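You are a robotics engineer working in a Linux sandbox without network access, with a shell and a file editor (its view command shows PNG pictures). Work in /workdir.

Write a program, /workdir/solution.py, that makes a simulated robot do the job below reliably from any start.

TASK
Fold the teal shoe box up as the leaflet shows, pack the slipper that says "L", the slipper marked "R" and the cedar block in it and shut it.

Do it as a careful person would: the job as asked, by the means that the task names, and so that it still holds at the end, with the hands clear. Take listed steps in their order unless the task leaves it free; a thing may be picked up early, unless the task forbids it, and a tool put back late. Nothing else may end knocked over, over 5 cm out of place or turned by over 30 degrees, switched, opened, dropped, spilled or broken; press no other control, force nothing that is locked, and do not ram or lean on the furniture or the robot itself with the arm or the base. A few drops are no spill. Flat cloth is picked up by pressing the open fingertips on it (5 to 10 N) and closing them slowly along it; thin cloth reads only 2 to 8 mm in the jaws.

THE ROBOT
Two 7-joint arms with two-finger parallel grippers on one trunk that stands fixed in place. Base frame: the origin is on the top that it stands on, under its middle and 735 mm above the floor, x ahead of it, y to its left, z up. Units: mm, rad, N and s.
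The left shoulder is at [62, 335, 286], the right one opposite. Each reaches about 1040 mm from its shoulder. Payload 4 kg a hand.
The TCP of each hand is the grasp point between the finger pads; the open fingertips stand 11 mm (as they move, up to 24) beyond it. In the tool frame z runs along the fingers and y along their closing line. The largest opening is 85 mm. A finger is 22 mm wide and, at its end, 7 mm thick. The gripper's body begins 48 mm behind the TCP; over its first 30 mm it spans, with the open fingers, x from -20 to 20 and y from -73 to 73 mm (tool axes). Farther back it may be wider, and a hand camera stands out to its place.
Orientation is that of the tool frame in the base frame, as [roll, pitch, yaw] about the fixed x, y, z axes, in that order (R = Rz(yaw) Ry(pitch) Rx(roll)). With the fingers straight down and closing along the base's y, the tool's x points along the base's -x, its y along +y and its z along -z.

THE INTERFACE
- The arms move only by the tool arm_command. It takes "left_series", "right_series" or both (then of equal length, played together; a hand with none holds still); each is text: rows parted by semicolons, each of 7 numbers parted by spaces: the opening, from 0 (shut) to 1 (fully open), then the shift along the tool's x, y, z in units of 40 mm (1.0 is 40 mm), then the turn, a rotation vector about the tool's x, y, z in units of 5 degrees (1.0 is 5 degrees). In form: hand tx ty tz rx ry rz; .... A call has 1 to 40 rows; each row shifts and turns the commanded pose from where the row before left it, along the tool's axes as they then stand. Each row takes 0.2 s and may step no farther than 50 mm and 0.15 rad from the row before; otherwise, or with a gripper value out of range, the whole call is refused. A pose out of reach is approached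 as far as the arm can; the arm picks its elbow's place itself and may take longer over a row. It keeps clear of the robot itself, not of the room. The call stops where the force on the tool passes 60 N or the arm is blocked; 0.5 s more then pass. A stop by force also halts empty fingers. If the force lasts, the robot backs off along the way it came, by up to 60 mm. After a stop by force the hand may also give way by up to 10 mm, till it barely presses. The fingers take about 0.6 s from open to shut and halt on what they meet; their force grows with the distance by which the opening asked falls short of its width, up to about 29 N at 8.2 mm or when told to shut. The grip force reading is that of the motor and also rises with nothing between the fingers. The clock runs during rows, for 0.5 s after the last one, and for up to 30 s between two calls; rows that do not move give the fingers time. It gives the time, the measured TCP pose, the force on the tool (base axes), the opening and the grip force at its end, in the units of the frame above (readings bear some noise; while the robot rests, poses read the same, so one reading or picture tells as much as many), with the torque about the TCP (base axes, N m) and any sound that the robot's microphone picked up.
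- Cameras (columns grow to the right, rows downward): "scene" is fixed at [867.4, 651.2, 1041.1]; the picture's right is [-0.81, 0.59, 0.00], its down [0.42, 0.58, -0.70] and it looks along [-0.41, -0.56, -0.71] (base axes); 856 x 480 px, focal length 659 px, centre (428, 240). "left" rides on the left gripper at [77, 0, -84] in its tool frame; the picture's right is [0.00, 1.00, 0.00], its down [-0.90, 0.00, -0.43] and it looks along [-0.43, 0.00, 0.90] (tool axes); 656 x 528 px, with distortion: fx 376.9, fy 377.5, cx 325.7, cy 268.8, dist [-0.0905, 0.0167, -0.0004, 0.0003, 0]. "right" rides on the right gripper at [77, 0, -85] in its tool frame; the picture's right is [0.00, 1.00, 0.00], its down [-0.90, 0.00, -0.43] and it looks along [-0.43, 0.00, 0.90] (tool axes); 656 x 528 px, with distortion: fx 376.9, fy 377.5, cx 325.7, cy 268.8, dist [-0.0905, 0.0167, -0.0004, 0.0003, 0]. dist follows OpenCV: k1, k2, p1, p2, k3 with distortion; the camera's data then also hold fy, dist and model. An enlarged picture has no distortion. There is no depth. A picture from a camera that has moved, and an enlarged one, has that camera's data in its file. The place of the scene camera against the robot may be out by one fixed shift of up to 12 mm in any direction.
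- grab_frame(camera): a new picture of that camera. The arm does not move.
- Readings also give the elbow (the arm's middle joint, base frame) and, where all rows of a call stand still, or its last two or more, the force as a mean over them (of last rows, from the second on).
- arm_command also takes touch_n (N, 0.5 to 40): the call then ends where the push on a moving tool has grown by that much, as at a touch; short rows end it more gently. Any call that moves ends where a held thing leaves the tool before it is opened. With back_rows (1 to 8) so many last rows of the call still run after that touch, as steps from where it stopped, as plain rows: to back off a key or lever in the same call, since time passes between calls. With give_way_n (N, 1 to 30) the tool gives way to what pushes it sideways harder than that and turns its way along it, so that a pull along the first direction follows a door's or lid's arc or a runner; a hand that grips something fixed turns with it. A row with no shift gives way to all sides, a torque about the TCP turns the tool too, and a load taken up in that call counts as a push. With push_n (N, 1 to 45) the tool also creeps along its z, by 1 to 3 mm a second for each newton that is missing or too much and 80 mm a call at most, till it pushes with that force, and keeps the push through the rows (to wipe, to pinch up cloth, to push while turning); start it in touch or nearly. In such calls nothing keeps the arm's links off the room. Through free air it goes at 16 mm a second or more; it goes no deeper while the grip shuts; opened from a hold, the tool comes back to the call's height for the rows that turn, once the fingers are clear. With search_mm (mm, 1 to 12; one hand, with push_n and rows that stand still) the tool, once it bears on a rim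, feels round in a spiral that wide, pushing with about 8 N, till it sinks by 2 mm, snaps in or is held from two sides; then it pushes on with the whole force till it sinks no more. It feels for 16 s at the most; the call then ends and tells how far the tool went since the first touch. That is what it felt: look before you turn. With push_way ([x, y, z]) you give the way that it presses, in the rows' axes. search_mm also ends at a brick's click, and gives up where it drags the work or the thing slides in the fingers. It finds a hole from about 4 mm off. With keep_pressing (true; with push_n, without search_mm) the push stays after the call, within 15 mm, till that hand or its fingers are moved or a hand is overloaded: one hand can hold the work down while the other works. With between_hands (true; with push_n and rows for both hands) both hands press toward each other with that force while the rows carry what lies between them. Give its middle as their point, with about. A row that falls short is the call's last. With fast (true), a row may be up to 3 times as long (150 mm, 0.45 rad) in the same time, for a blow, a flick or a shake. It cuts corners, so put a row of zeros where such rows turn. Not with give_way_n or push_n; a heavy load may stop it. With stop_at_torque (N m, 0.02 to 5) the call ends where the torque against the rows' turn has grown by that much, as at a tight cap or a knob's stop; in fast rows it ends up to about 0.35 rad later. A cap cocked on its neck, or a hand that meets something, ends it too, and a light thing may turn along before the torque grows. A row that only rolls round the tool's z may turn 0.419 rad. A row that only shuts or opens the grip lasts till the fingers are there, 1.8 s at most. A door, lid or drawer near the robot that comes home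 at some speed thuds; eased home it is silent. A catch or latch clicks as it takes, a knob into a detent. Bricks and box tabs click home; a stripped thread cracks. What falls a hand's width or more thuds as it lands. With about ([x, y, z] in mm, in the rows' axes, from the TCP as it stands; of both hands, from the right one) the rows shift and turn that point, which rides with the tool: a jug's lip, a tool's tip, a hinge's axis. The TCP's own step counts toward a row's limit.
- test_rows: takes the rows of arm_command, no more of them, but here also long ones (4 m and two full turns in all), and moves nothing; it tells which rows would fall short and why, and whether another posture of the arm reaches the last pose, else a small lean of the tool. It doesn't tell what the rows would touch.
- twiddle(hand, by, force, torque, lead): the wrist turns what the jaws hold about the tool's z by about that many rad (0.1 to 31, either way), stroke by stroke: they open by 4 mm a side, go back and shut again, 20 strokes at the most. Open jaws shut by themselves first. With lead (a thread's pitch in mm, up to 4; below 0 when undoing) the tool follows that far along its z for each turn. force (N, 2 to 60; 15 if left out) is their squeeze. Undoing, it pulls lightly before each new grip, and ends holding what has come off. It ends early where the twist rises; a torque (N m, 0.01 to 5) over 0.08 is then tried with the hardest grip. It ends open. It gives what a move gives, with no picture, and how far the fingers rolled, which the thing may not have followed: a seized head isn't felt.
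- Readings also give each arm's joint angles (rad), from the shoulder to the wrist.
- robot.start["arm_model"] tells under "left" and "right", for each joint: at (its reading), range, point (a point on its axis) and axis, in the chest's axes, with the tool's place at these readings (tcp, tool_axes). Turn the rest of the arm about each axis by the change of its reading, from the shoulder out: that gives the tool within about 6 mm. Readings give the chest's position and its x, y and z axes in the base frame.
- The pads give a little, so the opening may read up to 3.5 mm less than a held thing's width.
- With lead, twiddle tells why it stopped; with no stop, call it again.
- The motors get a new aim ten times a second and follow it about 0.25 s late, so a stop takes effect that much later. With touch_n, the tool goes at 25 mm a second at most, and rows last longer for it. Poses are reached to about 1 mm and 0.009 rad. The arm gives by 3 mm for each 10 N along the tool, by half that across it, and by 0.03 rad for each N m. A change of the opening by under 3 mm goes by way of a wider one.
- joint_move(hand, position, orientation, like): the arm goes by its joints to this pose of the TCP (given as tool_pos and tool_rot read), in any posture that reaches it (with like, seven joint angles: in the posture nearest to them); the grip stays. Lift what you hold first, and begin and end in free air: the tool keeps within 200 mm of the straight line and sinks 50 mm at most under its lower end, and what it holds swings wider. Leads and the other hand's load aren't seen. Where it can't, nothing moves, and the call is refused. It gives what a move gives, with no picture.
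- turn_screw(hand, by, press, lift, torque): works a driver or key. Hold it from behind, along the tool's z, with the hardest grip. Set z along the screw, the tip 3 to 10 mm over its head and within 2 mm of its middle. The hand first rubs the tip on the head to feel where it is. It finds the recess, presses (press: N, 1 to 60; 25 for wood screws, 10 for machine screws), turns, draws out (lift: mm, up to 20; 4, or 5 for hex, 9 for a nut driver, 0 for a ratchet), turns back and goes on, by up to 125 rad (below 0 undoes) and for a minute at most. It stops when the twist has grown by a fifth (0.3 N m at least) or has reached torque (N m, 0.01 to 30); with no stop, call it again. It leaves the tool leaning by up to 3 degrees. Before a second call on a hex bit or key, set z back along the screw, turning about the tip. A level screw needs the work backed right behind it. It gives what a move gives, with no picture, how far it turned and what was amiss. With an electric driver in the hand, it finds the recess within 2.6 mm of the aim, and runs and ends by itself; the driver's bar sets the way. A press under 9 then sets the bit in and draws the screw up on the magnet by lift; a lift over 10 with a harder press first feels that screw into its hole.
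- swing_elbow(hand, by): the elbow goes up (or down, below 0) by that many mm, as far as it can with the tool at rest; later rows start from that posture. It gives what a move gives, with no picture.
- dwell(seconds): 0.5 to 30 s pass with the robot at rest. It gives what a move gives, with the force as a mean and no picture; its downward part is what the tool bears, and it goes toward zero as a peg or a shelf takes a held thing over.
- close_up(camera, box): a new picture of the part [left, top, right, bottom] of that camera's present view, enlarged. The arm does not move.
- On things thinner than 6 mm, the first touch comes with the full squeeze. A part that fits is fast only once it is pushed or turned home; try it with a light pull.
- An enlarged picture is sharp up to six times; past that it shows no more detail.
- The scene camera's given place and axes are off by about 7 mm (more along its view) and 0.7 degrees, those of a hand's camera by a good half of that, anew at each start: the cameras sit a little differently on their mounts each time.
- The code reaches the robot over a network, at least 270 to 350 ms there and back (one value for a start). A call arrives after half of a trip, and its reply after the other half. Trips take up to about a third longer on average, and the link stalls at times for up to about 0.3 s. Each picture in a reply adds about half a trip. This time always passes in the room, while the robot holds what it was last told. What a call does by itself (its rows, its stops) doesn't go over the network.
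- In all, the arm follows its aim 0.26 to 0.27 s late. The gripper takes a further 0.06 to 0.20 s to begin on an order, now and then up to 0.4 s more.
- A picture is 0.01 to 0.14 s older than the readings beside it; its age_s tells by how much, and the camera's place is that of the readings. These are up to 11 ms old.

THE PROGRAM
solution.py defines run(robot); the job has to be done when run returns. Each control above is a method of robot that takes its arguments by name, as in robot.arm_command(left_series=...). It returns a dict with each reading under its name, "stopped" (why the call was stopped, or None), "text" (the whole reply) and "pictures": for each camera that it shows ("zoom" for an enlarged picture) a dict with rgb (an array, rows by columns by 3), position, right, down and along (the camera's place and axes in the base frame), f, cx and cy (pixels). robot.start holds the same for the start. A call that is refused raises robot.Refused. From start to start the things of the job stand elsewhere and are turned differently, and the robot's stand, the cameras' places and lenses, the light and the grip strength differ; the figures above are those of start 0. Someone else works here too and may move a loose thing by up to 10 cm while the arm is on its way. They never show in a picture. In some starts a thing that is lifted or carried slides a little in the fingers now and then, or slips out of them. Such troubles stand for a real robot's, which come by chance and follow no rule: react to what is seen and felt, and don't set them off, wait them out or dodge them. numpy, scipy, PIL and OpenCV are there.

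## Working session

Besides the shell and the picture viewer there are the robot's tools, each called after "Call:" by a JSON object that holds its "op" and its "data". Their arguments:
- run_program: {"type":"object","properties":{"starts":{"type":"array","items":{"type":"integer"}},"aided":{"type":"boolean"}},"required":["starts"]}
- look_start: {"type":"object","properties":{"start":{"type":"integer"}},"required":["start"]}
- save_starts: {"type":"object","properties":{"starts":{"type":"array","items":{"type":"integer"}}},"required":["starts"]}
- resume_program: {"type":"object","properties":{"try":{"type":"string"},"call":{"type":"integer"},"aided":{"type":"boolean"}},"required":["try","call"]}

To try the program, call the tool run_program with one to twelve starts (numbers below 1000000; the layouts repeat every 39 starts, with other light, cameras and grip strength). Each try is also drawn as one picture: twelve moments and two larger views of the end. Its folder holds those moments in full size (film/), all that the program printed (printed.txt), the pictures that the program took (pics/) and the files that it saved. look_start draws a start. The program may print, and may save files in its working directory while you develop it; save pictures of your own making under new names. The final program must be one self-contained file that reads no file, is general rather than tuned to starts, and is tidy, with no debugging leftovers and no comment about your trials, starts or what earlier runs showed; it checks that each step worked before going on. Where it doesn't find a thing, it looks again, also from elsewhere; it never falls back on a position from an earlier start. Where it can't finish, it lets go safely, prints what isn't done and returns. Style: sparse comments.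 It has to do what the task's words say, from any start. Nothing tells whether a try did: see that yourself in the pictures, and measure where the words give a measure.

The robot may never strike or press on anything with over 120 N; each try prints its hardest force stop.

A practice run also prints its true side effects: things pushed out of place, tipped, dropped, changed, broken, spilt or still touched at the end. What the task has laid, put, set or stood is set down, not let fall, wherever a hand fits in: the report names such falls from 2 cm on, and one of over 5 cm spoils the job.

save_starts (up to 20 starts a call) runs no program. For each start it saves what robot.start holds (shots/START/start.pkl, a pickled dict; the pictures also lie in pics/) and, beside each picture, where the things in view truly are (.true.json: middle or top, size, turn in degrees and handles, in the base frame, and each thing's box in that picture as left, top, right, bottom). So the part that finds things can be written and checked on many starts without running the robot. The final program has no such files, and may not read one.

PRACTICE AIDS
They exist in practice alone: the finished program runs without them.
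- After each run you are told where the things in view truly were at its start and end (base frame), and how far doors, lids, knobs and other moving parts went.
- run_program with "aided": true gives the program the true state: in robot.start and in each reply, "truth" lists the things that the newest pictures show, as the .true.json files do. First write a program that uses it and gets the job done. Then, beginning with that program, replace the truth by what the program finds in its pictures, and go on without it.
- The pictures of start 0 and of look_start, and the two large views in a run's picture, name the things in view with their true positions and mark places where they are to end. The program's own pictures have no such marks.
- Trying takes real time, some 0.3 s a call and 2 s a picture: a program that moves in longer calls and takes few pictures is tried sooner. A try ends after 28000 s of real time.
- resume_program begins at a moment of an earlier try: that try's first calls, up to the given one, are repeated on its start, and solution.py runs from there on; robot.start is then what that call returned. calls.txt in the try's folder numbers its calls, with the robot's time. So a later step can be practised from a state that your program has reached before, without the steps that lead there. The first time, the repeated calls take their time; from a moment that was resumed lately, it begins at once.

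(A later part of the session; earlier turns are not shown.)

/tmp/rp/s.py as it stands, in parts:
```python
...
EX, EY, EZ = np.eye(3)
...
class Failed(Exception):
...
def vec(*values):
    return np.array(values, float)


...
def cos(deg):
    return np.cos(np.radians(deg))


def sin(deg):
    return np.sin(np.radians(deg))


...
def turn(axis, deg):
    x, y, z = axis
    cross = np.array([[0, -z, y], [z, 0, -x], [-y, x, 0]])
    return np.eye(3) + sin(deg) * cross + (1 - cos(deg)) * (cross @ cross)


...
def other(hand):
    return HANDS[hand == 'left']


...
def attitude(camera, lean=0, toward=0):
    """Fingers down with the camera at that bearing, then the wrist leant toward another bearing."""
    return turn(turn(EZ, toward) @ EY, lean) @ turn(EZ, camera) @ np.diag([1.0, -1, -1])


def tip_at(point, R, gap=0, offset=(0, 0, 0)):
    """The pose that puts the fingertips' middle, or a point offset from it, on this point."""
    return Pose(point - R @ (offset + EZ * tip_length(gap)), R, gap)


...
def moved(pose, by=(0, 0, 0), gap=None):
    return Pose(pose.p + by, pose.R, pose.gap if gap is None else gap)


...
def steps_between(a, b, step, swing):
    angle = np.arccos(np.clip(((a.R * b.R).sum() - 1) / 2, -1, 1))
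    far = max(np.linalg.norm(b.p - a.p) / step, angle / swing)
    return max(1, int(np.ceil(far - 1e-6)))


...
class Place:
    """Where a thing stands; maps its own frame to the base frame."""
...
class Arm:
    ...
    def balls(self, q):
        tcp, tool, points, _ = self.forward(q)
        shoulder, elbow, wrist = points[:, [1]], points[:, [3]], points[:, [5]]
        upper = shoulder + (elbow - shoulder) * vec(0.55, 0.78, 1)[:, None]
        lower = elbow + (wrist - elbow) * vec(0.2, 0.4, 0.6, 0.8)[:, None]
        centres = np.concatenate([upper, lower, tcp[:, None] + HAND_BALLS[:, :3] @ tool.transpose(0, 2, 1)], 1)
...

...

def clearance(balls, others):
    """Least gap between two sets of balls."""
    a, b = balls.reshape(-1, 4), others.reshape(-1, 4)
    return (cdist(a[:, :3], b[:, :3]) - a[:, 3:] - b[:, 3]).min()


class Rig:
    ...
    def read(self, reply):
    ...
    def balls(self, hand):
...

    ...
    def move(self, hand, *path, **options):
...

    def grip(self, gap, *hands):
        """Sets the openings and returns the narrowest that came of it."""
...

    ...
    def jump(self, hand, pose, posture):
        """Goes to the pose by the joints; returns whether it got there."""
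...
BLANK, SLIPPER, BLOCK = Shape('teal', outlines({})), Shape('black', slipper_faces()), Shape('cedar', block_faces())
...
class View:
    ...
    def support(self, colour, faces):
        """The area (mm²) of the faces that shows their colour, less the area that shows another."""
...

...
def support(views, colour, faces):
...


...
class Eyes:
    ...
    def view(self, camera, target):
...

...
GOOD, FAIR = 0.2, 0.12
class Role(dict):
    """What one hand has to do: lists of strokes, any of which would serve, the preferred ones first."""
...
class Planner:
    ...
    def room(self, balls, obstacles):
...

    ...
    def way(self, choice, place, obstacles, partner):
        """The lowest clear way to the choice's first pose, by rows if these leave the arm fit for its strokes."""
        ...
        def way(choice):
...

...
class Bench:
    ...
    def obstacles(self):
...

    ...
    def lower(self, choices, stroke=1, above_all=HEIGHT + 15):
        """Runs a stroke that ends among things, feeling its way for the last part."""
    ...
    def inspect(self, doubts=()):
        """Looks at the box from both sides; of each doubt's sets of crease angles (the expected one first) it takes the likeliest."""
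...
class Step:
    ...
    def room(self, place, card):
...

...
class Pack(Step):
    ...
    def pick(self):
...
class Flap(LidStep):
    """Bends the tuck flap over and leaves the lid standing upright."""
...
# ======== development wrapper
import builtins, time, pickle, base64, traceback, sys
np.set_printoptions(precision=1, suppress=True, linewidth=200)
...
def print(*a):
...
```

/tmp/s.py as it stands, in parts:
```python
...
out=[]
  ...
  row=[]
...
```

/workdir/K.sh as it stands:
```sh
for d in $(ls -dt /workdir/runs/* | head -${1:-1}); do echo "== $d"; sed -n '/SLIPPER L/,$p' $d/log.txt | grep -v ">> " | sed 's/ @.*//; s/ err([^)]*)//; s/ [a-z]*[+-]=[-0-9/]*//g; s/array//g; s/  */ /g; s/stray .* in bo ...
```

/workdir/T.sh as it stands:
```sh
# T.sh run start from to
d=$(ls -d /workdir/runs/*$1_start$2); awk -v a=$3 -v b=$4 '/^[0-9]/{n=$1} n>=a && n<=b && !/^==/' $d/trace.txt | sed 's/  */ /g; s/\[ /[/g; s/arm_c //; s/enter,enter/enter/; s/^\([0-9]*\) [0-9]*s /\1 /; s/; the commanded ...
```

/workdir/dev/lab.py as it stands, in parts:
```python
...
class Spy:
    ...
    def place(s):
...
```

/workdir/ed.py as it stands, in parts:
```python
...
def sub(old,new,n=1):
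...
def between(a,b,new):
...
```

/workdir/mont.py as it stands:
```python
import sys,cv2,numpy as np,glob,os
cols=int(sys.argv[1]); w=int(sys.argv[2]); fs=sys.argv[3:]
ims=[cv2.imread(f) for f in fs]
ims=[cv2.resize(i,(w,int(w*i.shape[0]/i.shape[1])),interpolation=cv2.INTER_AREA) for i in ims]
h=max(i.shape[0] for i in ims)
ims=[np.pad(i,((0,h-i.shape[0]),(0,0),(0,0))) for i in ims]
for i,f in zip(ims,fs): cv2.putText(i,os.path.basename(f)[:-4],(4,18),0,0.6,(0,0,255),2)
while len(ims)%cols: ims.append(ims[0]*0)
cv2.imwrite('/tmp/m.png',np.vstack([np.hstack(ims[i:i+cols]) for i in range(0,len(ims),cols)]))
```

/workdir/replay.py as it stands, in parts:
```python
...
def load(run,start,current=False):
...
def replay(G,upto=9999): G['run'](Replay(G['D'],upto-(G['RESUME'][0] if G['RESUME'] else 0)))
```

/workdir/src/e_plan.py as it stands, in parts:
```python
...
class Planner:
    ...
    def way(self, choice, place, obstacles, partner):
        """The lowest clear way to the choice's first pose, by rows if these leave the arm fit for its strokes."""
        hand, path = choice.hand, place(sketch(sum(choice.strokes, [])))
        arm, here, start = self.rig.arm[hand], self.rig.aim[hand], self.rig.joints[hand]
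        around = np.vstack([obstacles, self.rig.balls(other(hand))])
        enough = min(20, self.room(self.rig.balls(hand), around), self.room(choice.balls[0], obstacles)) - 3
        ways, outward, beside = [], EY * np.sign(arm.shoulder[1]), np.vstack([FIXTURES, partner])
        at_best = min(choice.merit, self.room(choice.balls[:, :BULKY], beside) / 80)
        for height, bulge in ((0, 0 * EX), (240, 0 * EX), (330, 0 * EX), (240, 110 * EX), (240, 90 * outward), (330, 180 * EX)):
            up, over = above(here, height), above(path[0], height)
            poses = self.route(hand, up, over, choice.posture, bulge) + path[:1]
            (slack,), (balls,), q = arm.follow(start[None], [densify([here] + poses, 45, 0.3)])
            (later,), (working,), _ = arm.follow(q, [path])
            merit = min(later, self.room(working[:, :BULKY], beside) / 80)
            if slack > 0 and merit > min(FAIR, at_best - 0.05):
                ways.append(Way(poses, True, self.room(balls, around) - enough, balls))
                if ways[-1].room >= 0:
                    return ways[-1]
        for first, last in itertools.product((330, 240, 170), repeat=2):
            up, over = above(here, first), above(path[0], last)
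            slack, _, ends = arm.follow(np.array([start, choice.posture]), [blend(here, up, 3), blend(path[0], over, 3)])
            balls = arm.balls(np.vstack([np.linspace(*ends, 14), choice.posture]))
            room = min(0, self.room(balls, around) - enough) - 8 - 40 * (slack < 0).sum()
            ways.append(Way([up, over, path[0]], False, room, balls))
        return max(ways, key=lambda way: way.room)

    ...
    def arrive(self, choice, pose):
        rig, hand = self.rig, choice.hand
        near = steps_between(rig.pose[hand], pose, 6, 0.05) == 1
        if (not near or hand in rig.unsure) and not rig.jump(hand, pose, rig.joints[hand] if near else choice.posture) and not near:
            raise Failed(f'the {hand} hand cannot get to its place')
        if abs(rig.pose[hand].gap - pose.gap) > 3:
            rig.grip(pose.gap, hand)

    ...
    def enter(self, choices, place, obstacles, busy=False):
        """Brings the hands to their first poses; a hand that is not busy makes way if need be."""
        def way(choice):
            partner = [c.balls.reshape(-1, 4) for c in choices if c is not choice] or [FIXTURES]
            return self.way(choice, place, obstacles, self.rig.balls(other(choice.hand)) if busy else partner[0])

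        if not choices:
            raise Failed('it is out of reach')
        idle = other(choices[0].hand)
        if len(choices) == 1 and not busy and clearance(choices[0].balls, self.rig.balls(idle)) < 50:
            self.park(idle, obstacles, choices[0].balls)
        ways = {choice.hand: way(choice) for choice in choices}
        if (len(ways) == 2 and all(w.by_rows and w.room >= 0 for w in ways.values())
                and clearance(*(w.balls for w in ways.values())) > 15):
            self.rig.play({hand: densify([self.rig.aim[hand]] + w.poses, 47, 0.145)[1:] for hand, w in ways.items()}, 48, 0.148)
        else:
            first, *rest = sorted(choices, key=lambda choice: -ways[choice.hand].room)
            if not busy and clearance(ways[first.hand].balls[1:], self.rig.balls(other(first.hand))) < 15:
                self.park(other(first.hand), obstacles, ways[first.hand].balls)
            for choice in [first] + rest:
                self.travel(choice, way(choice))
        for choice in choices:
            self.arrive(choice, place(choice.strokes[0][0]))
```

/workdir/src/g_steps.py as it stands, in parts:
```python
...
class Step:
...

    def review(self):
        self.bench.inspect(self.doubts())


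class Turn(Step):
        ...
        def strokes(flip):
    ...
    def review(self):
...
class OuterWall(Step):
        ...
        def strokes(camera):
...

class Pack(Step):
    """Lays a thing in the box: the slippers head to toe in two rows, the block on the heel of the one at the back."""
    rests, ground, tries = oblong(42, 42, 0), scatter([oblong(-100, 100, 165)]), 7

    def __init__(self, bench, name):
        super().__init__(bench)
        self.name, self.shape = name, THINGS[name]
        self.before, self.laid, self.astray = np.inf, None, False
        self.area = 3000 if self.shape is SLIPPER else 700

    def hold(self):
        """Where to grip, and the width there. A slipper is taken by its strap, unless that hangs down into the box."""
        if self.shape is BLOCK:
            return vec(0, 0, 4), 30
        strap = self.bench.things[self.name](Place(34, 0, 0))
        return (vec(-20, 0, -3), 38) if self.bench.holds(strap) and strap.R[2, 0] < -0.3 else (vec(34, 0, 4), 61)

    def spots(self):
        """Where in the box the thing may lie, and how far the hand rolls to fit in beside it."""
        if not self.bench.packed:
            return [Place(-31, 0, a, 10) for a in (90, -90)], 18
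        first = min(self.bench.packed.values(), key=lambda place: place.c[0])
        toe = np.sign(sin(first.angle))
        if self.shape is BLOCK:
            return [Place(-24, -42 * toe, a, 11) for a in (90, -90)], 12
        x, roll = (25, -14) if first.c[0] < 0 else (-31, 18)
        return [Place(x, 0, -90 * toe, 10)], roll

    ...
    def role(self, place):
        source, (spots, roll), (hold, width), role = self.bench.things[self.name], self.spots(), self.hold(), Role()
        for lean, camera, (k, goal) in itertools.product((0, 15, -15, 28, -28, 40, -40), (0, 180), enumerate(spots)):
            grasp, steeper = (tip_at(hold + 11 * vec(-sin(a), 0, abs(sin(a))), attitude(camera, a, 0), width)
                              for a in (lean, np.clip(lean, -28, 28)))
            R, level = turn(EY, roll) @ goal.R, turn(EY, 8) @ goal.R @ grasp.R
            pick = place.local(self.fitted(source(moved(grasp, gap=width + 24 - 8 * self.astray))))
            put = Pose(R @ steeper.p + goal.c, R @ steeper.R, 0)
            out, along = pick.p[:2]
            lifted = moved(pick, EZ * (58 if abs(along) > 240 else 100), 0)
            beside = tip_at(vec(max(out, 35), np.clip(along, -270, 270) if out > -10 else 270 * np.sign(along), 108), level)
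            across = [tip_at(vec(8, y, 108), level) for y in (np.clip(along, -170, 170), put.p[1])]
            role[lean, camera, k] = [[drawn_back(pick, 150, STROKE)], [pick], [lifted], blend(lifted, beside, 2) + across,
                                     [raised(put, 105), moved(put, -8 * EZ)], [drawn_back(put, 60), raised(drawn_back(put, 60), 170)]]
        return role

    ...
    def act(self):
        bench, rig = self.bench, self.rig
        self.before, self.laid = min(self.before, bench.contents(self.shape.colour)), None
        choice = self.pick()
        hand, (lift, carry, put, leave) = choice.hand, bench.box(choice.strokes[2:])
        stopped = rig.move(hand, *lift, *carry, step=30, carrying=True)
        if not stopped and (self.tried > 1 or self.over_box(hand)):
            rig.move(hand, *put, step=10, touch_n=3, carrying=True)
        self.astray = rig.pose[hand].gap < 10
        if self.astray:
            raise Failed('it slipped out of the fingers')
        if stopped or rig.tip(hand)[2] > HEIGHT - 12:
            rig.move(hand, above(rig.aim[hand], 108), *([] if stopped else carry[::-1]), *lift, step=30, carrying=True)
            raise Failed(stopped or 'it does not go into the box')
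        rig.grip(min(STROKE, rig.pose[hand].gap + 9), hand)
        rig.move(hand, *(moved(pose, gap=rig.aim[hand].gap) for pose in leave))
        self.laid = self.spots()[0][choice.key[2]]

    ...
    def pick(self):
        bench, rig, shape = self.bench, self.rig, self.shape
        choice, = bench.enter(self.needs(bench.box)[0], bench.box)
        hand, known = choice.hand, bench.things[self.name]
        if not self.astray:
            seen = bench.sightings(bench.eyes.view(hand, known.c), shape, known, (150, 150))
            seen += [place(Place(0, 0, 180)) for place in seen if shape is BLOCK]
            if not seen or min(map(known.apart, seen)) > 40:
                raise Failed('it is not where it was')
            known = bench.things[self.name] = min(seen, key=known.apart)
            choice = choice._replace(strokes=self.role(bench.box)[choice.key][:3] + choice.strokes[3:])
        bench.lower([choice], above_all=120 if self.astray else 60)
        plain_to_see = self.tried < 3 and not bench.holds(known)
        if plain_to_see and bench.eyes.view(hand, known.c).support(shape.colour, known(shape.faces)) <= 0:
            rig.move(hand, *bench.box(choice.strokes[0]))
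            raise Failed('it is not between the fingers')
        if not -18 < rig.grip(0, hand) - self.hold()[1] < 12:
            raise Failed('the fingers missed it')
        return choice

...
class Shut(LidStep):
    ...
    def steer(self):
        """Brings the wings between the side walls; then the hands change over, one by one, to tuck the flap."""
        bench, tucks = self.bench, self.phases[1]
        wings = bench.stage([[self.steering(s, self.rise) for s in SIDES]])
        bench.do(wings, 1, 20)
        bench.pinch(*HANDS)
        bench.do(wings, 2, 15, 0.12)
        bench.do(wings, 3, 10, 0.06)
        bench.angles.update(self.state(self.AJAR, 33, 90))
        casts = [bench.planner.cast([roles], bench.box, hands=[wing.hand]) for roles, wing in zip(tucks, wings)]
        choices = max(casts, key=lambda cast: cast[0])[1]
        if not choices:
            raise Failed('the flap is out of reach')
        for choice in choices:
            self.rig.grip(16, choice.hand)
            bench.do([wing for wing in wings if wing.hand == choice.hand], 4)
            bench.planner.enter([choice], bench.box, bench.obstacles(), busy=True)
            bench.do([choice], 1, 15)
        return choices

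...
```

```bash
cd /workdir && nproc && cat > /tmp/b.py <<'E'
import sys
exec(open('/workdir/replay.py').read())
run,st=int(sys.argv[1]),int(sys.argv[2])
os.makedirs('/tmp/rp',exist_ok=True)
G=load(run,st); G['overlay']=lambda *a:None
P=G['Planner']; f=P.travel; out=[]
def g(self,choice,way):
    r=self.rig;h=choice.hand;cl=G['clearance']
    if way.room<(-3 if way.by_rows else -11):
        o=r.balls(G['other'](h))
        out.append(f"{st} #{G['spy'].calls} {h[0]} rows={way.by_rows} room {way.room:.0f} arm {cl(way.balls,o):.0f} ({cl(way.balls[0],o):.0f}->{cl(way.balls[-1],o):.0f}) fix {cl(way.balls,G['FIXTURES']):.0f} all {self.room(way.balls,G['B'].obstacles()):.0f} "+','.join(x.name for x in G['traceback'].extract_stack()[5:-1] if x.name!='g'))
    return f(self,choice,way)
P.travel=g
import io,contextlib
with contextlib.redirect_stdout(io.StringIO()):
    try: replay(G)
    except StopIteration: pass
print('\n'.join(out+[f"{st} end {G['spy'].calls}"]))
E
ls -d runs/068* runs/062* | sed 's/runs\/0*//; s/_start/ /' | xargs -P4 -L1 python3 /tmp/b.py
```

```text
2
27 end 319
26 #292 r rows=False room -14 arm 232 (232->285) fix 114 all 11 act,steer,stage,enter,enter
26 end 335
13 #216 r rows=True room -4 arm 67 (490->87) fix 16 all 13 act,pick,enter,enter
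13 end 330
28 end 376
30 end 326
29 end 320
32 #94 r rows=True room -4 arm 181 (181->192) fix 116 all 13 review,inspect,enter,enter
32 end 327
31 #322 r rows=True room -9 arm 8 (39->68) fix 81 all 77 act,steer,enter
31 end 350
36 end 195
35 end 334
37 end 328
33 end 363
41 #297 r rows=False room -15 arm 230 (230->283) fix 105 all 10 act,steer,stage,enter,enter
41 end 340
114 end 468
40 #300 r rows=False room -13 arm 231 (231->283) fix 103 all 12 act,steer,stage,enter,enter
40 end 343
45 #336 r rows=False room -13 arm 227 (227->282) fix 103 all 12 act,steer,stage,enter,enter
45 end 379
53 end 333
60 #288 r rows=True room -23 arm 19 (19->284) fix 15 all -8 review,inspect,enter,enter
60 #357 r rows=True room -3 arm 17 (17->283) fix -3 all -7 review,inspect,enter,enter
60 #380 r rows=True room -13 arm 19 (19->283) fix 7 all -7 review,inspect,enter,enter
60 end 398
73 end 342
61 #328 r rows=False room -12 arm 228 (228->285) fix 102 all 13 act,steer,stage,enter,enter
61 end 371
77 #310 r rows=False room -16 arm 230 (230->284) fix 90 all 9 act,steer,stage,enter,enter
77 end 353
75 #341 l rows=True room -51 arm -34 (57->259) fix 29 all 29 review,inspect,enter,enter
75 end 467
96 #301 r rows=False room -48 arm 205 (205->312) fix 123 all 123 review,inspect,enter,enter
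96 end 348
95 end 406
```

```bash
cd /workdir && cat ed.py && cat > /tmp/e.py <<'E'
exec(open('/workdir/ed.py').read())
sub('''            if slack > 0 and merit > min(FAIR, at_best - 0.05):
''','''            if slack > 0 and merit > min(FAIR, at_best - 0.05) and clearance(balls, self.rig.balls(other(hand))) > -5:
''')
sub('''        near = steps_between(rig.pose[hand], pose, 6, 0.05) == 1
        if (not near or hand in rig.unsure) and not rig.jump(hand, pose, rig.joints[hand] if near else choice.posture) and not near:
            raise Failed(f'the {hand} hand cannot get to its place')
''','''        off = steps_between(rig.pose[hand], pose, 6, 0.05)
        if off > 1 or hand in rig.unsure:
            if not rig.jump(hand, pose, choice.posture if off > 1 else rig.joints[hand]) and off > 4:
                raise Failed(f'the {hand} hand cannot get to its place')
''')
sub('''            first, *rest = sorted(choices, key=lambda choice: -ways[choice.hand].room)
''','''            first, *rest = sorted(choices, key=lambda choice: (bars(choice), -ways[choice.hand].room))
''')
sub('''        if not choices:
            raise Failed('it is out of reach')
        idle''','''        def bars(choice):
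            return len(ways) == 2 and clearance(choice.balls[0], ways[other(choice.hand)].balls) < 0

        if not choices:
            raise Failed('it is out of reach')
        idle''')
sub('''        self.before, self.laid, self.astray = np.inf, None, False
''','''        self.before, self.laid, self.astray, self.balked = np.inf, None, False, 0
''')
between('''    def hold(self):''','''    def spots(self):''','''    def hold(self):
        """A slipper is taken by its strap, unless that hangs down into the box. After each miss another hold is tried."""
        holds = [BLOCK_SIDES, BLOCK_ENDS]
        if self.shape is SLIPPER:
            strap = self.bench.things[self.name](Place(34, 0, 0))
            holds = [WAIST, STRAP] if self.bench.holds(strap) and strap.R[2, 0] < -0.3 else [STRAP, WAIST, STRAP_EDGES]
        return holds[self.balked % len(holds)]

''')
sub('''class Pack(Step):''','''Hold = namedtuple('Hold', 'point width way')
STRAP, WAIST, STRAP_EDGES = Hold(vec(34, 0, 4), 61, 0), Hold(vec(-20, 0, -1), 38, 0), Hold(vec(35, 0, 12), 44, 90)
BLOCK_SIDES, BLOCK_ENDS = Hold(vec(0, 0, 4), 30, 0), Hold(vec(0, 0, 4), 60, 90)


class Pack(Step):''')
between('''        source, (spots, roll), (hold, width), role''','''            pick = place.local''','''        source, (spots, roll), (point, width, way), role = self.bench.things[self.name], self.spots(), self.hold(), Role()
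        leans, most = ((0, 15, -15), 0) if way else ((0, 15, -15, 28, -28, 40, -40), 28)
        for lean, camera, (k, goal) in itertools.product(leans, (way, way + 180), enumerate(spots)):
            grasp, steeper = (tip_at(point + 11 * turn(EZ, way) @ vec(-sin(a), 0, abs(sin(a))), attitude(camera, a, way), width)
                              for a in (lean, np.clip(lean, -most, most)))
            roll = 15 * (cos(goal.angle + camera) < 0) if way else roll
            R, level = turn(EY, roll) @ goal.R, turn(EY, 8) @ goal.R @ grasp.R
''')
sub('''            lifted = moved(pick, EZ * (58 if abs(along) > 240 else 100), 0)
            beside = tip_at(vec(max(out, 35), ''','''            lift, ahead = (58, 8) if abs(along) > 240 else (100, 35)
            lifted = moved(pick, EZ * lift, 0)
            beside = tip_at(vec(max(out, ahead), ''')
between('''        bench.lower([choice], above_all=120 if self.astray else 60)''','''    def review(self):
        bench = self.bench
        bench.inspect()
        within''','''        width = self.hold().width
        self.balked += self.astray or self.tried > 1
        bench.lower([choice], above_all=120 if self.astray else 60)
        plain_to_see = self.tried < 3 and not bench.holds(known)
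        if plain_to_see and bench.eyes.view(hand, known.c).support(shape.colour, known(shape.faces)) <= 0:
            rig.move(hand, *bench.box(choice.strokes[0]))
            raise Failed('it is not between the fingers')
        if not -18 < rig.grip(0, hand) - width < 12:
            raise Failed('the fingers missed it')
        self.balked = 0
        return choice

''')
E
python3 /tmp/e.py; grep -n "def hold" -A12 src/g_steps.py | tail -14; grep -n "def pick" -A26 src/g_steps.py
```

```text
import glob
def sub(old,new,n=1):
    fs=[f for f in sorted(glob.glob('/workdir/src/*.py')) if old in open(f).read()]
    assert len(fs)==1,(old,fs); t=open(fs[0]).read(); assert n==0 or t.count(old)==n,(old,t.count(old)); open(fs[0],'w').write(t.replace(old,new))
def between(a,b,new):
    fs=[f for f in sorted(glob.glob('/workdir/src/*.py')) if a in open(f).read()]
    assert len(fs)==1,(a,fs); t=open(fs[0]).read(); assert t.count(a)==1,(a,t.count(a)); i=t.index(a); j=t.index(b,i+1) if b else len(t); open(fs[0],'w').write(t[:i]+new+t[j:])
--
491:    def hold(self):
492-        """A slipper is taken by its strap, unless that hangs down into the box. After each miss another hold is tried."""
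493-        holds = [BLOCK_SIDES, BLOCK_ENDS]
494-        if self.shape is SLIPPER:
495-            strap = self.bench.things[self.name](Place(34, 0, 0))
496-            holds = [WAIST, STRAP] if self.bench.holds(strap) and strap.R[2, 0] < -0.3 else [STRAP, WAIST, STRAP_EDGES]
497-        return holds[self.balked % len(holds)]
498-
499-    def spots(self):
500-        """Where in the box the thing may lie, and how far the hand rolls to fit in beside it."""
501-        if not self.bench.packed:
502-            return [Place(-31, 0, a, 10) for a in (90, -90)], 18
503-        first = min(self.bench.packed.values(), key=lambda place: place.c[0])
566:    def pick(self):
567-        bench, rig, shape = self.bench, self.rig, self.shape
568-        choice, = bench.enter(self.needs(bench.box)[0], bench.box)
569-        hand, known = choice.hand, bench.things[self.name]
570-        if not self.astray:
571-            seen = bench.sightings(bench.eyes.view(hand, known.c), shape, known, (150, 150))
572-            seen += [place(Place(0, 0, 180)) for place in seen if shape is BLOCK]
573-            if not seen or min(map(known.apart, seen)) > 40:
574-                raise Failed('it is not where it was')
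575-            known = bench.things[self.name] = min(seen, key=known.apart)
576-            choice = choice._replace(strokes=self.role(bench.box)[choice.key][:3] + choice.strokes[3:])
577-        width = self.hold().width
578-        self.balked += self.astray or self.tried > 1
579-        bench.lower([choice], above_all=120 if self.astray else 60)
580-        plain_to_see = self.tried < 3 and not bench.holds(known)
581-        if plain_to_see and bench.eyes.view(hand, known.c).support(shape.colour, known(shape.faces)) <= 0:
582-            rig.move(hand, *bench.box(choice.strokes[0]))
583-            raise Failed('it is not between the fingers')
584-        if not -18 < rig.grip(0, hand) - width < 12:
585-            raise Failed('the fingers missed it')
586-        self.balked = 0
587-        return choice
588-
589-    def review(self):
590-        bench = self.bench
591-        bench.inspect()
592-        within = bench.contents(self.shape.colour) > self.before + self.area
```

```bash
cd /workdir && cat > /tmp/e.py <<'E'
exec(open('/workdir/ed.py').read())
sub('''        width = self.hold().width
        self.balked += self.astray or self.tried > 1
''','')
sub('''        self.balked = 0
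        return choice''','''        return choice''')
sub("rig.grip(0, hand) - width < 12","rig.grip(0, hand) - self.hold().width < 12")
sub('''        choice = self.pick()
''','''        try:
            choice, self.misses = self.pick(), 0
        except Failed:
            self.misses += self.tried > 0
            raise
''')
sub('self.balked','self.misses',0)
E
python3 /tmp/e.py && cat > dev/h1.py <<'E'

_pi = Pack.__init__
def _init(s, b, n):
    _pi(s, b, n)
    if n == 'slipper L': s.fresh = True
Pack.__init__ = _init
_pd = Pack.done
def _done(s):
    if s.__dict__.pop('fresh', 0): s.astray, s.tried, s.misses = True, 1, MISSES; s.review()
    elif s.name != 'slipper L' and not s.tried: s.misses = OTHERS[s.name]
    return _pd(s)
Pack.done = _done
def _stop(s): raise StopIteration
Flap.act = _stop
E
echo "MISSES=1; OTHERS={'slipper R':2,'cedar block':1}" > dev/h2.py; python3 mk.py 68 246 60 dev/h1.py dev/h2.py
```

```text
runs/068_start60
```

Call:
{"op": "resume_program", "data": {"try": "068_start60", "call": 246, "aided": true}}

```text
start 60: the program ran to its end; ended at 849 s after 98 calls; force stops 0; side effects: none; picture: runs/069_start60/film.png
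truly, at the start (base frame, mm): teal shoe box middle [267.0, -248.0, 2.0], turned 121.0 degrees; slipper middle [234.0, 179.0, 25.0], turned 80.0 degrees; teal shoe box inside top [264.0, -250.0, 3.0], turned 121.0 degrees; slipper middle [326.0, 161.0, 25.0], turned 77.0 degrees; cedar block middle [306.0, 302.0, 17.0], turned -7.0 degrees; teal shoe box front wall middle [361.0, -191.0, 2.0], turned to 0.0 degrees (shut 90.0, open 0.0); teal shoe box left front ear middle [433.0, -310.0, 2.0], turned to -0.0 degrees (shut 90.0, open 0.0); teal shoe box right front ear middle [288.0, -73.0, 2.0], turned to -0.0 degrees (shut 90.0, open 0.0); teal shoe box left outer wall middle [343.0, -372.0, 2.0], turned to 0.0 degrees (shut 90.0, open 0.0); teal shoe box right outer wall middle [191.0, -125.0, 2.0], turned to 0.0 degrees (shut 90.0, open 0.0); white work board middle [289.0, 214.0, 4.0], turned -11.0 degrees; teal shoe box left wall top middle [364.0, -406.0, 2.0], turned to 0.0 degrees (shut 90.0, open 0.0); teal shoe box right wall top middle [171.0, -91.0, 2.0], turned to 0.0 degrees (shut 90.0, open 0.0); teal shoe box left inner wall middle [384.0, -440.0, 2.0], turned to 0.0 degrees (shut 90.0, open 0.0); teal shoe box back wall middle [173.0, -306.0, 2.0], turned to -0.0 degrees (shut 90.0, open 0.0); teal shoe box right inner wall middle [150.0, -57.0, 2.0], turned to 0.0 degrees (shut 90.0, open 0.0)
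truly, at the end (base frame, mm): teal shoe box middle [380.0, -200.0, 2.0], turned 70.0 degrees; slipper middle [343.0, -185.0, 20.0], turned 58.0 degrees; teal shoe box inside top [376.0, -199.0, 3.0], turned 70.0 degrees; slipper middle [407.0, -208.0, 20.0], turned -107.0 degrees; cedar block middle [347.0, -230.0, 17.0], turned 73.0 degrees; teal shoe box tuck flap middle [289.0, -167.0, 251.0], turned to 0.0 degrees (shut 90.0, open 0.0); teal shoe box right lid wing middle [341.0, -53.0, 148.0], turned to 0.1 degrees (shut 90.0, open 0.0); teal shoe box left lid wing middle [255.0, -287.0, 148.0], turned to -1.4 degrees (shut 90.0, open 0.0); teal shoe box lid middle [299.0, -170.0, 146.0], turned to -1.2 degrees (shut 90.0, open 0.0); teal shoe box left wall top middle [344.0, -299.0, 74.0], turned to 94.4 degrees (shut 90.0, open 0.0); teal shoe box right wall top middle [416.0, -101.0, 74.0], turned to 94.8 degrees (shut 90.0, open 0.0); teal shoe box left front ear middle [383.0, -313.0, 38.0], turned to 89.6 degrees (shut 90.0, open 0.0); teal shoe box left outer wall middle [343.0, -302.0, 38.0], turned to 89.6 degrees (shut 90.0, open 0.0); teal shoe box left inner wall middle [345.0, -295.0, 38.0], turned to 85.0 degrees (shut 90.0, open 0.0); teal shoe box right outer wall middle [417.0, -98.0, 38.0], turned to 89.7 degrees (shut 90.0, open 0.0); teal shoe box right back ear middle [376.0, -87.0, 39.0], turned to 89.6 degrees (shut 90.0, open 0.0)
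truly, parts that move: teal shoe box front wall turns from 90 (shut) to 0 (open) degrees: 0 at the start, 0 to 162.1 on the way, 87.9 at the end; teal shoe box left front ear turns from 90 (shut) to 0 (open) degrees: -0 at the start, -78.9 to 167.4 on the way, 89.6 at the end; teal shoe box right front ear turns from 90 (shut) to 0 (open) degrees: -0 at the start, -78.9 to 165 on the way, 89.6 at the end; teal shoe box left outer wall turns from 90 (shut) to 0 (open) degrees: 0 at the start, 0 to 90.1 on the way, 89.6 at the end; teal shoe box right outer wall turns from 90 (shut) to 0 (open) degrees: 0 at the start, 0 to 90.3 on the way, 89.7 at the end; teal shoe box left wall top turns from 90 (shut) to 0 (open) degrees: 0 at the start, 0 to 156.2 on the way, 94.4 at the end; teal shoe box right wall top turns from 90 (shut) to 0 (open) degrees: 0 at the start, 0 to 155.7 on the way, 94.8 at the end; teal shoe box left inner wall turns from 90 (shut) to 0 (open) degrees: 0 at the start, 0 to 110.2 on the way, 85 at the end
slipper L: a hand met something on its way down
```

```bash
cd /workdir && sh K.sh; sh T.sh 069 60 0 999 | grep -v "review\|refined\|enter \[\|park"
```

```text
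== /workdir/runs/069_start60
#265 639s SLIPPER L 1
#269 PRINT slipper L: a hand met something on its way down
#278 look s0.97 (380,-197,-19.7) front=88/88 back=86/86 in 0 0
#288 stray [-226.2 312.7 8. ] tilt 0 [(([-226.8, 314.9, 25. ]), 0), (([-170.5, 318.1, 25. ]), 0)]
#288 695s SLIPPER L 2
#302 look s0.97 (380,-197,-19.5) lid=-2/-2 in 4217 0
#312 stray [-40. 1. -0.] tilt 0 [(([-38.8, 1.8, 20. ]), 0), (([-168.9, 318.6, 25. ]), 0)]
#312 762s SLIPPER R 
#328 look s0.96 (380,-197,-19.5) in 8656 0
#328 805s CEDAR BLOCK 
#344 look s0.96 (379,-200,-19.9) in 9322 1476
#344 end 848s cpu 8
247 <lambda>,inspect,enter l [-8.5 183.7 374. ] g85.2 F[-0.1 -0.5 -0.7] r [17.9 -124.9 402.3] g85.1 F[0.4 -0.2 -0.4] 
250 inspect,enter l [-7.5 183.6 373.9] g85.2 F[1.1 -0.4 0.2] r [18. -124.9 402.3] g85.1 F[0.1 -0.5 0.1] 
267 act,pick,enter,travel r [-218.9 294.1 169.3] g85.1 F[0.1 0. -0.7] 
268 act,pick,lower r [-218. 294.3 125.6] g54.4 F[-0.3 -0. -0.7] 
269 act,pick,lower r [-219.4 294.8 14.9] g54.4 F[-1.1 -1.6 2.3] {'touch_n': 8} ["stopped in row 10 (right hand): touch
270 withdraw,grip l [-160.3 502.9 340.4] g85.2 F[0.4 -0.7 0.3] 
271 withdraw l [-160.3 502.9 340.4] g85.2 F[-0.2 0.7 0.4] 
272 withdraw,grip r [-219.6 295.1 19.4] g74.4 F[0.7 -0.4 0.9] 
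273 withdraw r [-218.8 294.8 170.6] g74.4 F[-0.1 0.4 0.1] 
290 act,pick,enter,travel r [-235.9 345.9 181.1] g85.3 F[-0.6 -0.1 0.6] 
291 act,pick,lower r [-236.2 346. 128.1] g60.5 F[-0.5 -0.2 0.1] 
292 act,pick,lower r [-236.3 346. 23.2] g60.5 F[0.2 -0.2 0.1] {'touch_n': 8} 
 support 5916 of 5941
294 act,pick,grip r [-236.5 346.4 19.4] g32.3 F[-1.2 1.4 1.4] 
295 act r [6.6 36. 109.9] g32.3 F[-0.7 0.7 -1.2] 
296 act r [-28.2 33.4 21.6] g32.3 F[0.3 -1.3 0.2] {'touch_n': 3} ["stopped in row 14 (right hand): touch
297 act,grip r [-27.7 34.7 22.6] g41.8 F[0.5 0.4 -0.1] 
298 act r [-12.2 35.7 172.8] g41.8 F[-0.1 -1.1 0.5] 
314 act,pick,enter,travel r [-175.2 352.4 181. ] g85.2 F[-0.2 0.2 0.4] 
316 act,pick,lower r [-174.4 352.8 61.3] g67.9 F[0.3 0.5 -0.6] 
317 act,pick,lower r [-172.6 351.9 24.8] g67.9 F[0.5 -0. 0.5] {'touch_n': 8} 
 support 5832 of 6005
319 act,pick,grip r [-172.3 352.8 18.7] g32.0 F[0.6 -0.4 0.3] 
320 act r [7.7 -35.5 108.7] g32.0 F[0.5 -0.9 -0.9] 
322 act r [27.3 -34.8 30.2] g32.0 F[1. 0.1 -0.8] {'touch_n': 3} ["stopped in row 12 (right hand): touch
323 act,grip r [27.6 -34.8 30.9] g40.9 F[0. -0.4 -0.1] 
324 act r [43.2 -36.1 170.8] g40.9 F[0.1 -0.4 0.1] 
330 act,pick,enter,travel r [-230.9 406.9 168.5] g85.2 F[-0.4 0.2 -0.5] 
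332 act,pick,lower r [-234.2 435.1 67.1] g85.2 F[-0.7 0.2 0.2] 
333 act,pick,lower r [-235.2 446.2 21.9] g85.2 F[0.2 -0. -0.1] {'touch_n': 8} 
 support 2682 of 2851
335 act,pick,grip r [-235.7 448.6 15. ] g60.0 F[-0.1 -0.4 2.2] 
336 act r [10. -42.1 113.5] g60.0 F[-0.4 -0.6 -0.1] 
338 act r [-23.9 -42.1 32.2] g60.0 F[0.7 -0.2 -0.7] {'touch_n': 3} ["stopped in row 14 (right hand): touch
339 act,grip r [-23. -42. 34.7] g69.0 F[-0.7 -0.1 0.7] 
340 act r [-7.1 -43. 179.8] g69.0 F[0.2 0.8 -0.1] 
```

```bash
cd /workdir && cat > /tmp/e.py <<'E'
exec(open('/workdir/ed.py').read())
sub('''            roll = 15 * (cos(goal.angle + camera) < 0) if way else roll
            R, level = turn(EY, roll) @ goal.R,''','''            tilt = max(roll, 0) * (cos(goal.angle + camera) < 0) if way else roll
            R, level = turn(EY, tilt) @ goal.R,''')
sub("[STRAP, WAIST, STRAP_EDGES]","[STRAP, STRAP_EDGES, WAIST]")
sub("[Place(-24, -42 * toe, a, 11) for","[Place(-24, toe * (-24 if self.hold().way else -42), a, 11) for")
E
python3 /tmp/e.py; echo "MISSES=1; OTHERS={'slipper R':1,'cedar block':1}" > dev/h2.py; python3 mk.py 68 246 60 dev/h1.py dev/h2.py
```

```text
runs/068_start60
```

Call:
{"op": "resume_program", "data": {"try": "068_start60", "call": 246, "aided": true}}

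```text
start 60: the program ran to its end; ended at 794 s after 76 calls; force stops 0; side effects: none; picture: runs/070_start60/film.png
truly, at the start (base frame, mm): teal shoe box middle [267.0, -248.0, 2.0], turned 121.0 degrees; slipper middle [234.0, 179.0, 25.0], turned 80.0 degrees; teal shoe box inside top [264.0, -250.0, 3.0], turned 121.0 degrees; slipper middle [326.0, 161.0, 25.0], turned 77.0 degrees; cedar block middle [306.0, 302.0, 17.0], turned -7.0 degrees; teal shoe box front wall middle [361.0, -191.0, 2.0], turned to 0.0 degrees (shut 90.0, open 0.0); teal shoe box left front ear middle [433.0, -310.0, 2.0], turned to -0.0 degrees (shut 90.0, open 0.0); teal shoe box right front ear middle [288.0, -73.0, 2.0], turned to -0.0 degrees (shut 90.0, open 0.0); teal shoe box left outer wall middle [343.0, -372.0, 2.0], turned to 0.0 degrees (shut 90.0, open 0.0); teal shoe box right outer wall middle [191.0, -125.0, 2.0], turned to 0.0 degrees (shut 90.0, open 0.0); white work board middle [289.0, 214.0, 4.0], turned -11.0 degrees; teal shoe box left wall top middle [364.0, -406.0, 2.0], turned to 0.0 degrees (shut 90.0, open 0.0); teal shoe box right wall top middle [171.0, -91.0, 2.0], turned to 0.0 degrees (shut 90.0, open 0.0); teal shoe box left inner wall middle [384.0, -440.0, 2.0], turned to 0.0 degrees (shut 90.0, open 0.0); teal shoe box back wall middle [173.0, -306.0, 2.0], turned to -0.0 degrees (shut 90.0, open 0.0); teal shoe box right inner wall middle [150.0, -57.0, 2.0], turned to 0.0 degrees (shut 90.0, open 0.0)
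truly, at the end (base frame, mm): teal shoe box middle [380.0, -196.0, 2.0], turned 70.0 degrees; slipper middle [345.0, -177.0, 20.0], turned 58.0 degrees; teal shoe box inside top [376.0, -195.0, 3.0], turned 70.0 degrees; slipper middle [406.0, -204.0, 20.0], turned -108.0 degrees; cedar block middle [356.0, -211.0, 17.0], turned 68.0 degrees; teal shoe box tuck flap middle [288.0, -163.0, 251.0], turned to 0.0 degrees (shut 90.0, open 0.0); teal shoe box right lid wing middle [340.0, -49.0, 148.0], turned to 0.1 degrees (shut 90.0, open 0.0); teal shoe box left lid wing middle [255.0, -284.0, 148.0], turned to -1.4 degrees (shut 90.0, open 0.0); teal shoe box lid middle [298.0, -167.0, 146.0], turned to -1.4 degrees (shut 90.0, open 0.0); teal shoe box right wall top middle [416.0, -97.0, 74.0], turned to 94.8 degrees (shut 90.0, open 0.0); teal shoe box left wall top middle [344.0, -295.0, 74.0], turned to 94.4 degrees (shut 90.0, open 0.0); teal shoe box left front ear middle [383.0, -309.0, 38.0], turned to 89.6 degrees (shut 90.0, open 0.0); teal shoe box right outer wall middle [417.0, -94.0, 38.0], turned to 89.6 degrees (shut 90.0, open 0.0); teal shoe box left outer wall middle [343.0, -298.0, 38.0], turned to 89.6 degrees (shut 90.0, open 0.0); teal shoe box right back ear middle [375.0, -83.0, 39.0], turned to 89.6 degrees (shut 90.0, open 0.0); teal shoe box right inner wall middle [414.0, -101.0, 38.0], turned to 85.3 degrees (shut 90.0, open 0.0)
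truly, parts that move: teal shoe box front wall turns from 90 (shut) to 0 (open) degrees: 0 at the start, 0 to 87.9 on the way, 87.9 at the end; teal shoe box left front ear turns from 90 (shut) to 0 (open) degrees: -0 at the start, -0 to 89.6 on the way, 89.6 at the end; teal shoe box right front ear turns from 90 (shut) to 0 (open) degrees: -0 at the start, -0 to 89.6 on the way, 89.6 at the end; teal shoe box left outer wall turns from 90 (shut) to 0 (open) degrees: 0 at the start, 0 to 89.6 on the way, 89.6 at the end; teal shoe box right outer wall turns from 90 (shut) to 0 (open) degrees: 0 at the start, 0 to 89.7 on the way, 89.6 at the end; teal shoe box left wall top turns from 90 (shut) to 0 (open) degrees: 0 at the start, 0 to 94.4 on the way, 94.4 at the end; teal shoe box right wall top turns from 90 (shut) to 0 (open) degrees: 0 at the start, 0 to 94.8 on the way, 94.8 at the end; teal shoe box left inner wall turns from 90 (shut) to 0 (open) degrees: 0 at the start, 0 to 85.8 on the way, 85.7 at the end
```

```bash
cd /workdir && sh K.sh; sh T.sh 070 60 0 999 | grep -v "review\|refined\|enter\|park"; ls runs/070_start60/
```

```text
== /workdir/runs/070_start60
#265 639s SLIPPER L 1
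#280 look s0.97 (380,-197,-19.6) front=87/88 back=86/86 in 4228 0
#290 stray [-39.3 1.4 1.9] tilt 2 [(([-39.4, 2.9, 20. ]), 0), (([-168.5, 317.8, 25. ]), 0)]
#290 707s SLIPPER R 
#306 look s0.96 (380,-197,-19.5) in 8695 0
#306 750s CEDAR BLOCK 
#322 look s0.95 (379,-196,-19.6) in 9029 1569
#322 end 793s cpu 6
268 act,pick,lower r [-235.2 346.2 126.7] g60.3 F[0.1 -0.1 0.4] 
269 act,pick,lower r [-235.3 347.2 23.1] g60.3 F[-0.7 -0. 0.1] {'touch_n': 8} 
 support 5884 of 5890
271 act,pick,grip r [-234.7 347.8 19.3] g31.9 F[-2. -0.5 3.2] 
272 act r [7.7 35.3 108.8] g31.9 F[-0.9 0.1 -0.9] 
274 act r [-26.8 35.6 23.3] g31.9 F[-0. -0.2 1.9] {'touch_n': 3} ["stopped in row 14 (right hand): touch
275 act,grip r [-26.6 35.7 24.1] g40.8 F[-0.4 -0. 0.2] 
276 act r [-9. 35.4 172.8] g40.8 F[0.8 -0.5 0.8] 
294 act,pick,lower r [-172.9 352.2 71.5] g68.3 F[0.2 0.4 0.7] 
295 act,pick,lower r [-171.9 353.8 25.4] g68.3 F[-0.4 -0.1 -0.6] {'touch_n': 8} 
 support 5947 of 6170
297 act,pick,grip r [-172. 353.9 19.1] g32.0 F[-0.5 0.4 0.6] 
298 act r [8.6 -34.6 110.4] g32.0 F[-0.5 0. -0.1] 
300 act r [25.1 -34.5 42. ] g32.0 F[0.7 -0.3 1.3] {'touch_n': 3} ["stopped in row 10 (right hand): touch
301 act,grip r [25.3 -35.5 43. ] g41.1 F[-0.3 0.1 -0.3] 
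302 act r [24.6 -35.9 172.7] g41.1 F[0.4 -0.9 0.8] 
310 act,pick,lower r [-234.6 435. 65.8] g85.1 F[0.5 0.8 0.3] 
311 act,pick,lower r [-236.1 447.1 21.8] g85.1 F[0.6 0.8 -0.7] {'touch_n': 8} 
 support 2737 of 2834
313 act,pick,grip r [-236.1 449.4 15.1] g59.8 F[-0.1 -0. 2.2] 
314 act r [11.1 -24.3 113.2] g59.8 F[-0.2 1.3 -0.6] 
316 act r [-22.4 -24.2 17.8] g59.8 F[0.3 -0.1 1. ] {'touch_n': 3} ["stopped in row 15 (right hand): touch
317 act,grip r [-21.9 -24.1 20.1] g68.8 F[0.6 0.2 0.2] 
318 act r [-10.5 -23.1 178.3] g68.8 F[0.4 -0.7 -1.2] 
calls.txt
film
film.png
log.txt
pics
printed.txt
rec.pkl
snaps.pkl
solution.py
trace.txt
v249_look.jpg
v252_look.jpg
v255_look.jpg
v265_stray.jpg
v280_look.jpg
v290_stray.jpg
v306_look.jpg
v322_look.jpg
```

```bash
cd /workdir && python3 mont.py 1 1100 runs/070_start60/v280_look.jpg runs/070_start60/v306_look.jpg runs/070_start60/v322_look.jpg; grep -A1 "SLIPPER R" runs/070_start60/trace.txt
```

```text
== 707s SLIPPER R 
   enter [('right', (0, 270, 0), 0.25)]
```

View /tmp/m.png

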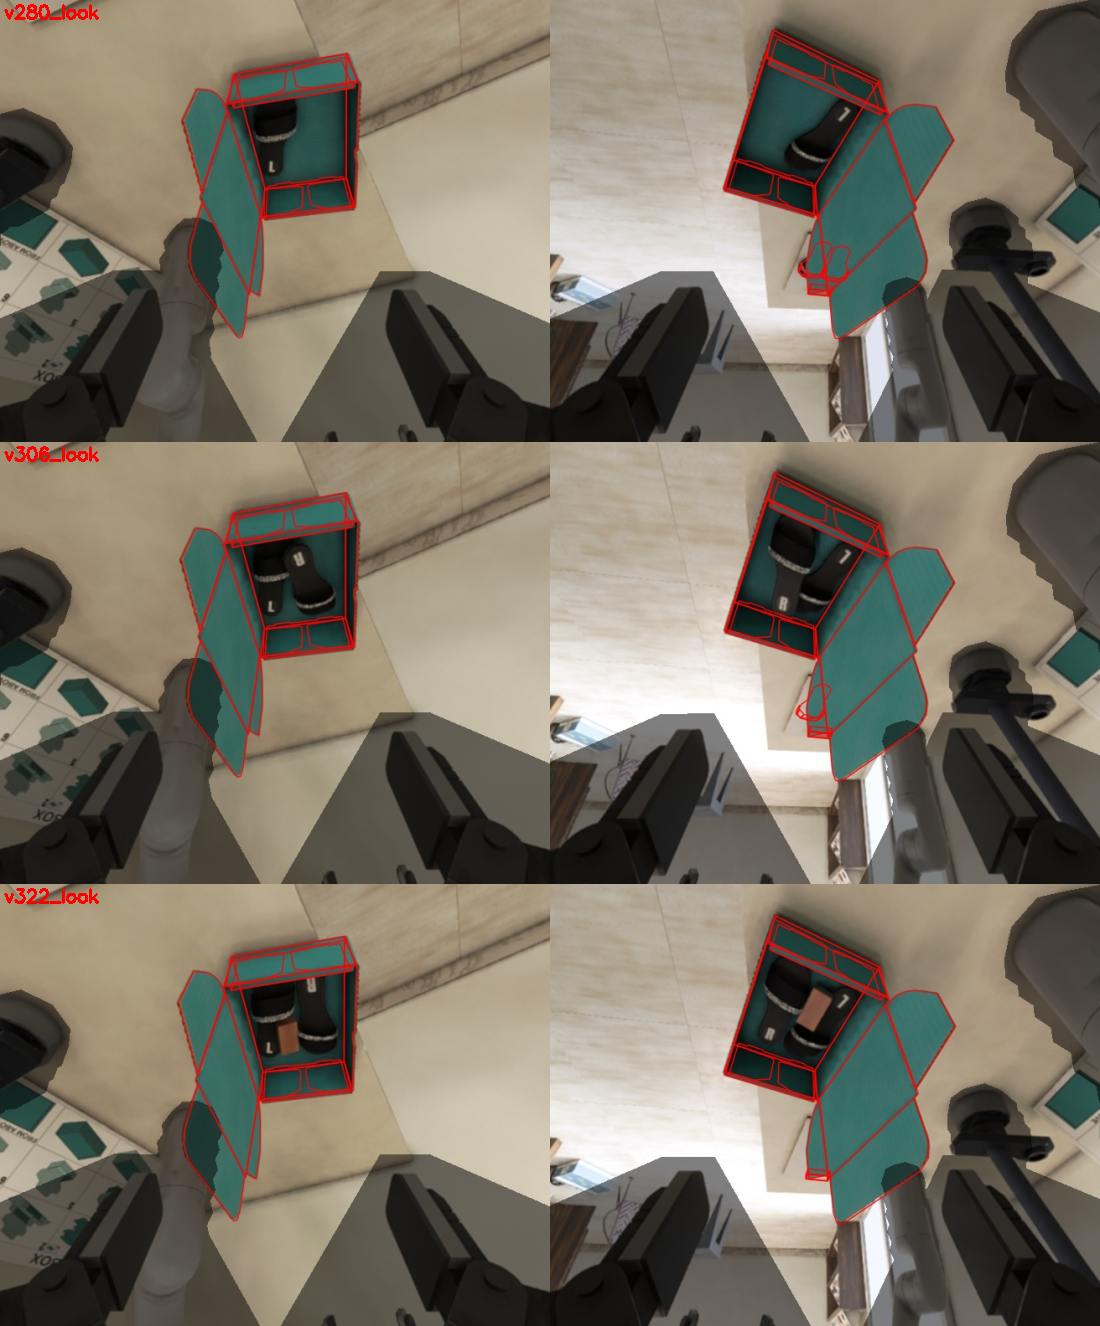

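```bash
cd /workdir && cat > /tmp/e.py <<'E'
exec(open('/workdir/ed.py').read())
between('''Hold = namedtuple''','''class Pack(Step):''','''# The fingers close across a thing or, where there is no room beside it, along it: on a slipper's slanting strap edges.
Hold = namedtuple('Hold', 'point width way')
STRAP, WAIST = Hold(vec(34, 0, 4), 61, 0), Hold(vec(-20, 0, -2), 38, 0)
HOLDS = {'slipper L': [STRAP, Hold(vec(35, 0, 12), 44, 102), WAIST],
         'slipper R': [STRAP, Hold(vec(35, 0, 12), 44, 78), WAIST],
         'cedar block': [Hold(vec(0, 0, 4), 30, 0), Hold(vec(0, 0, 4), 60, 90)]}


''')
between('''        holds = [BLOCK_SIDES''','''        return holds[''','''        strap = self.bench.things[self.name](Place(34, 0, 0))
        hanging = self.shape is SLIPPER and self.bench.holds(strap) and strap.R[2, 0] < -0.3
        holds = [WAIST, STRAP] if hanging else HOLDS[self.name]
''')
E
python3 /tmp/e.py; python3 mk.py 68 246 60 dev/h1.py dev/h2.py
```

```text
runs/068_start60
```

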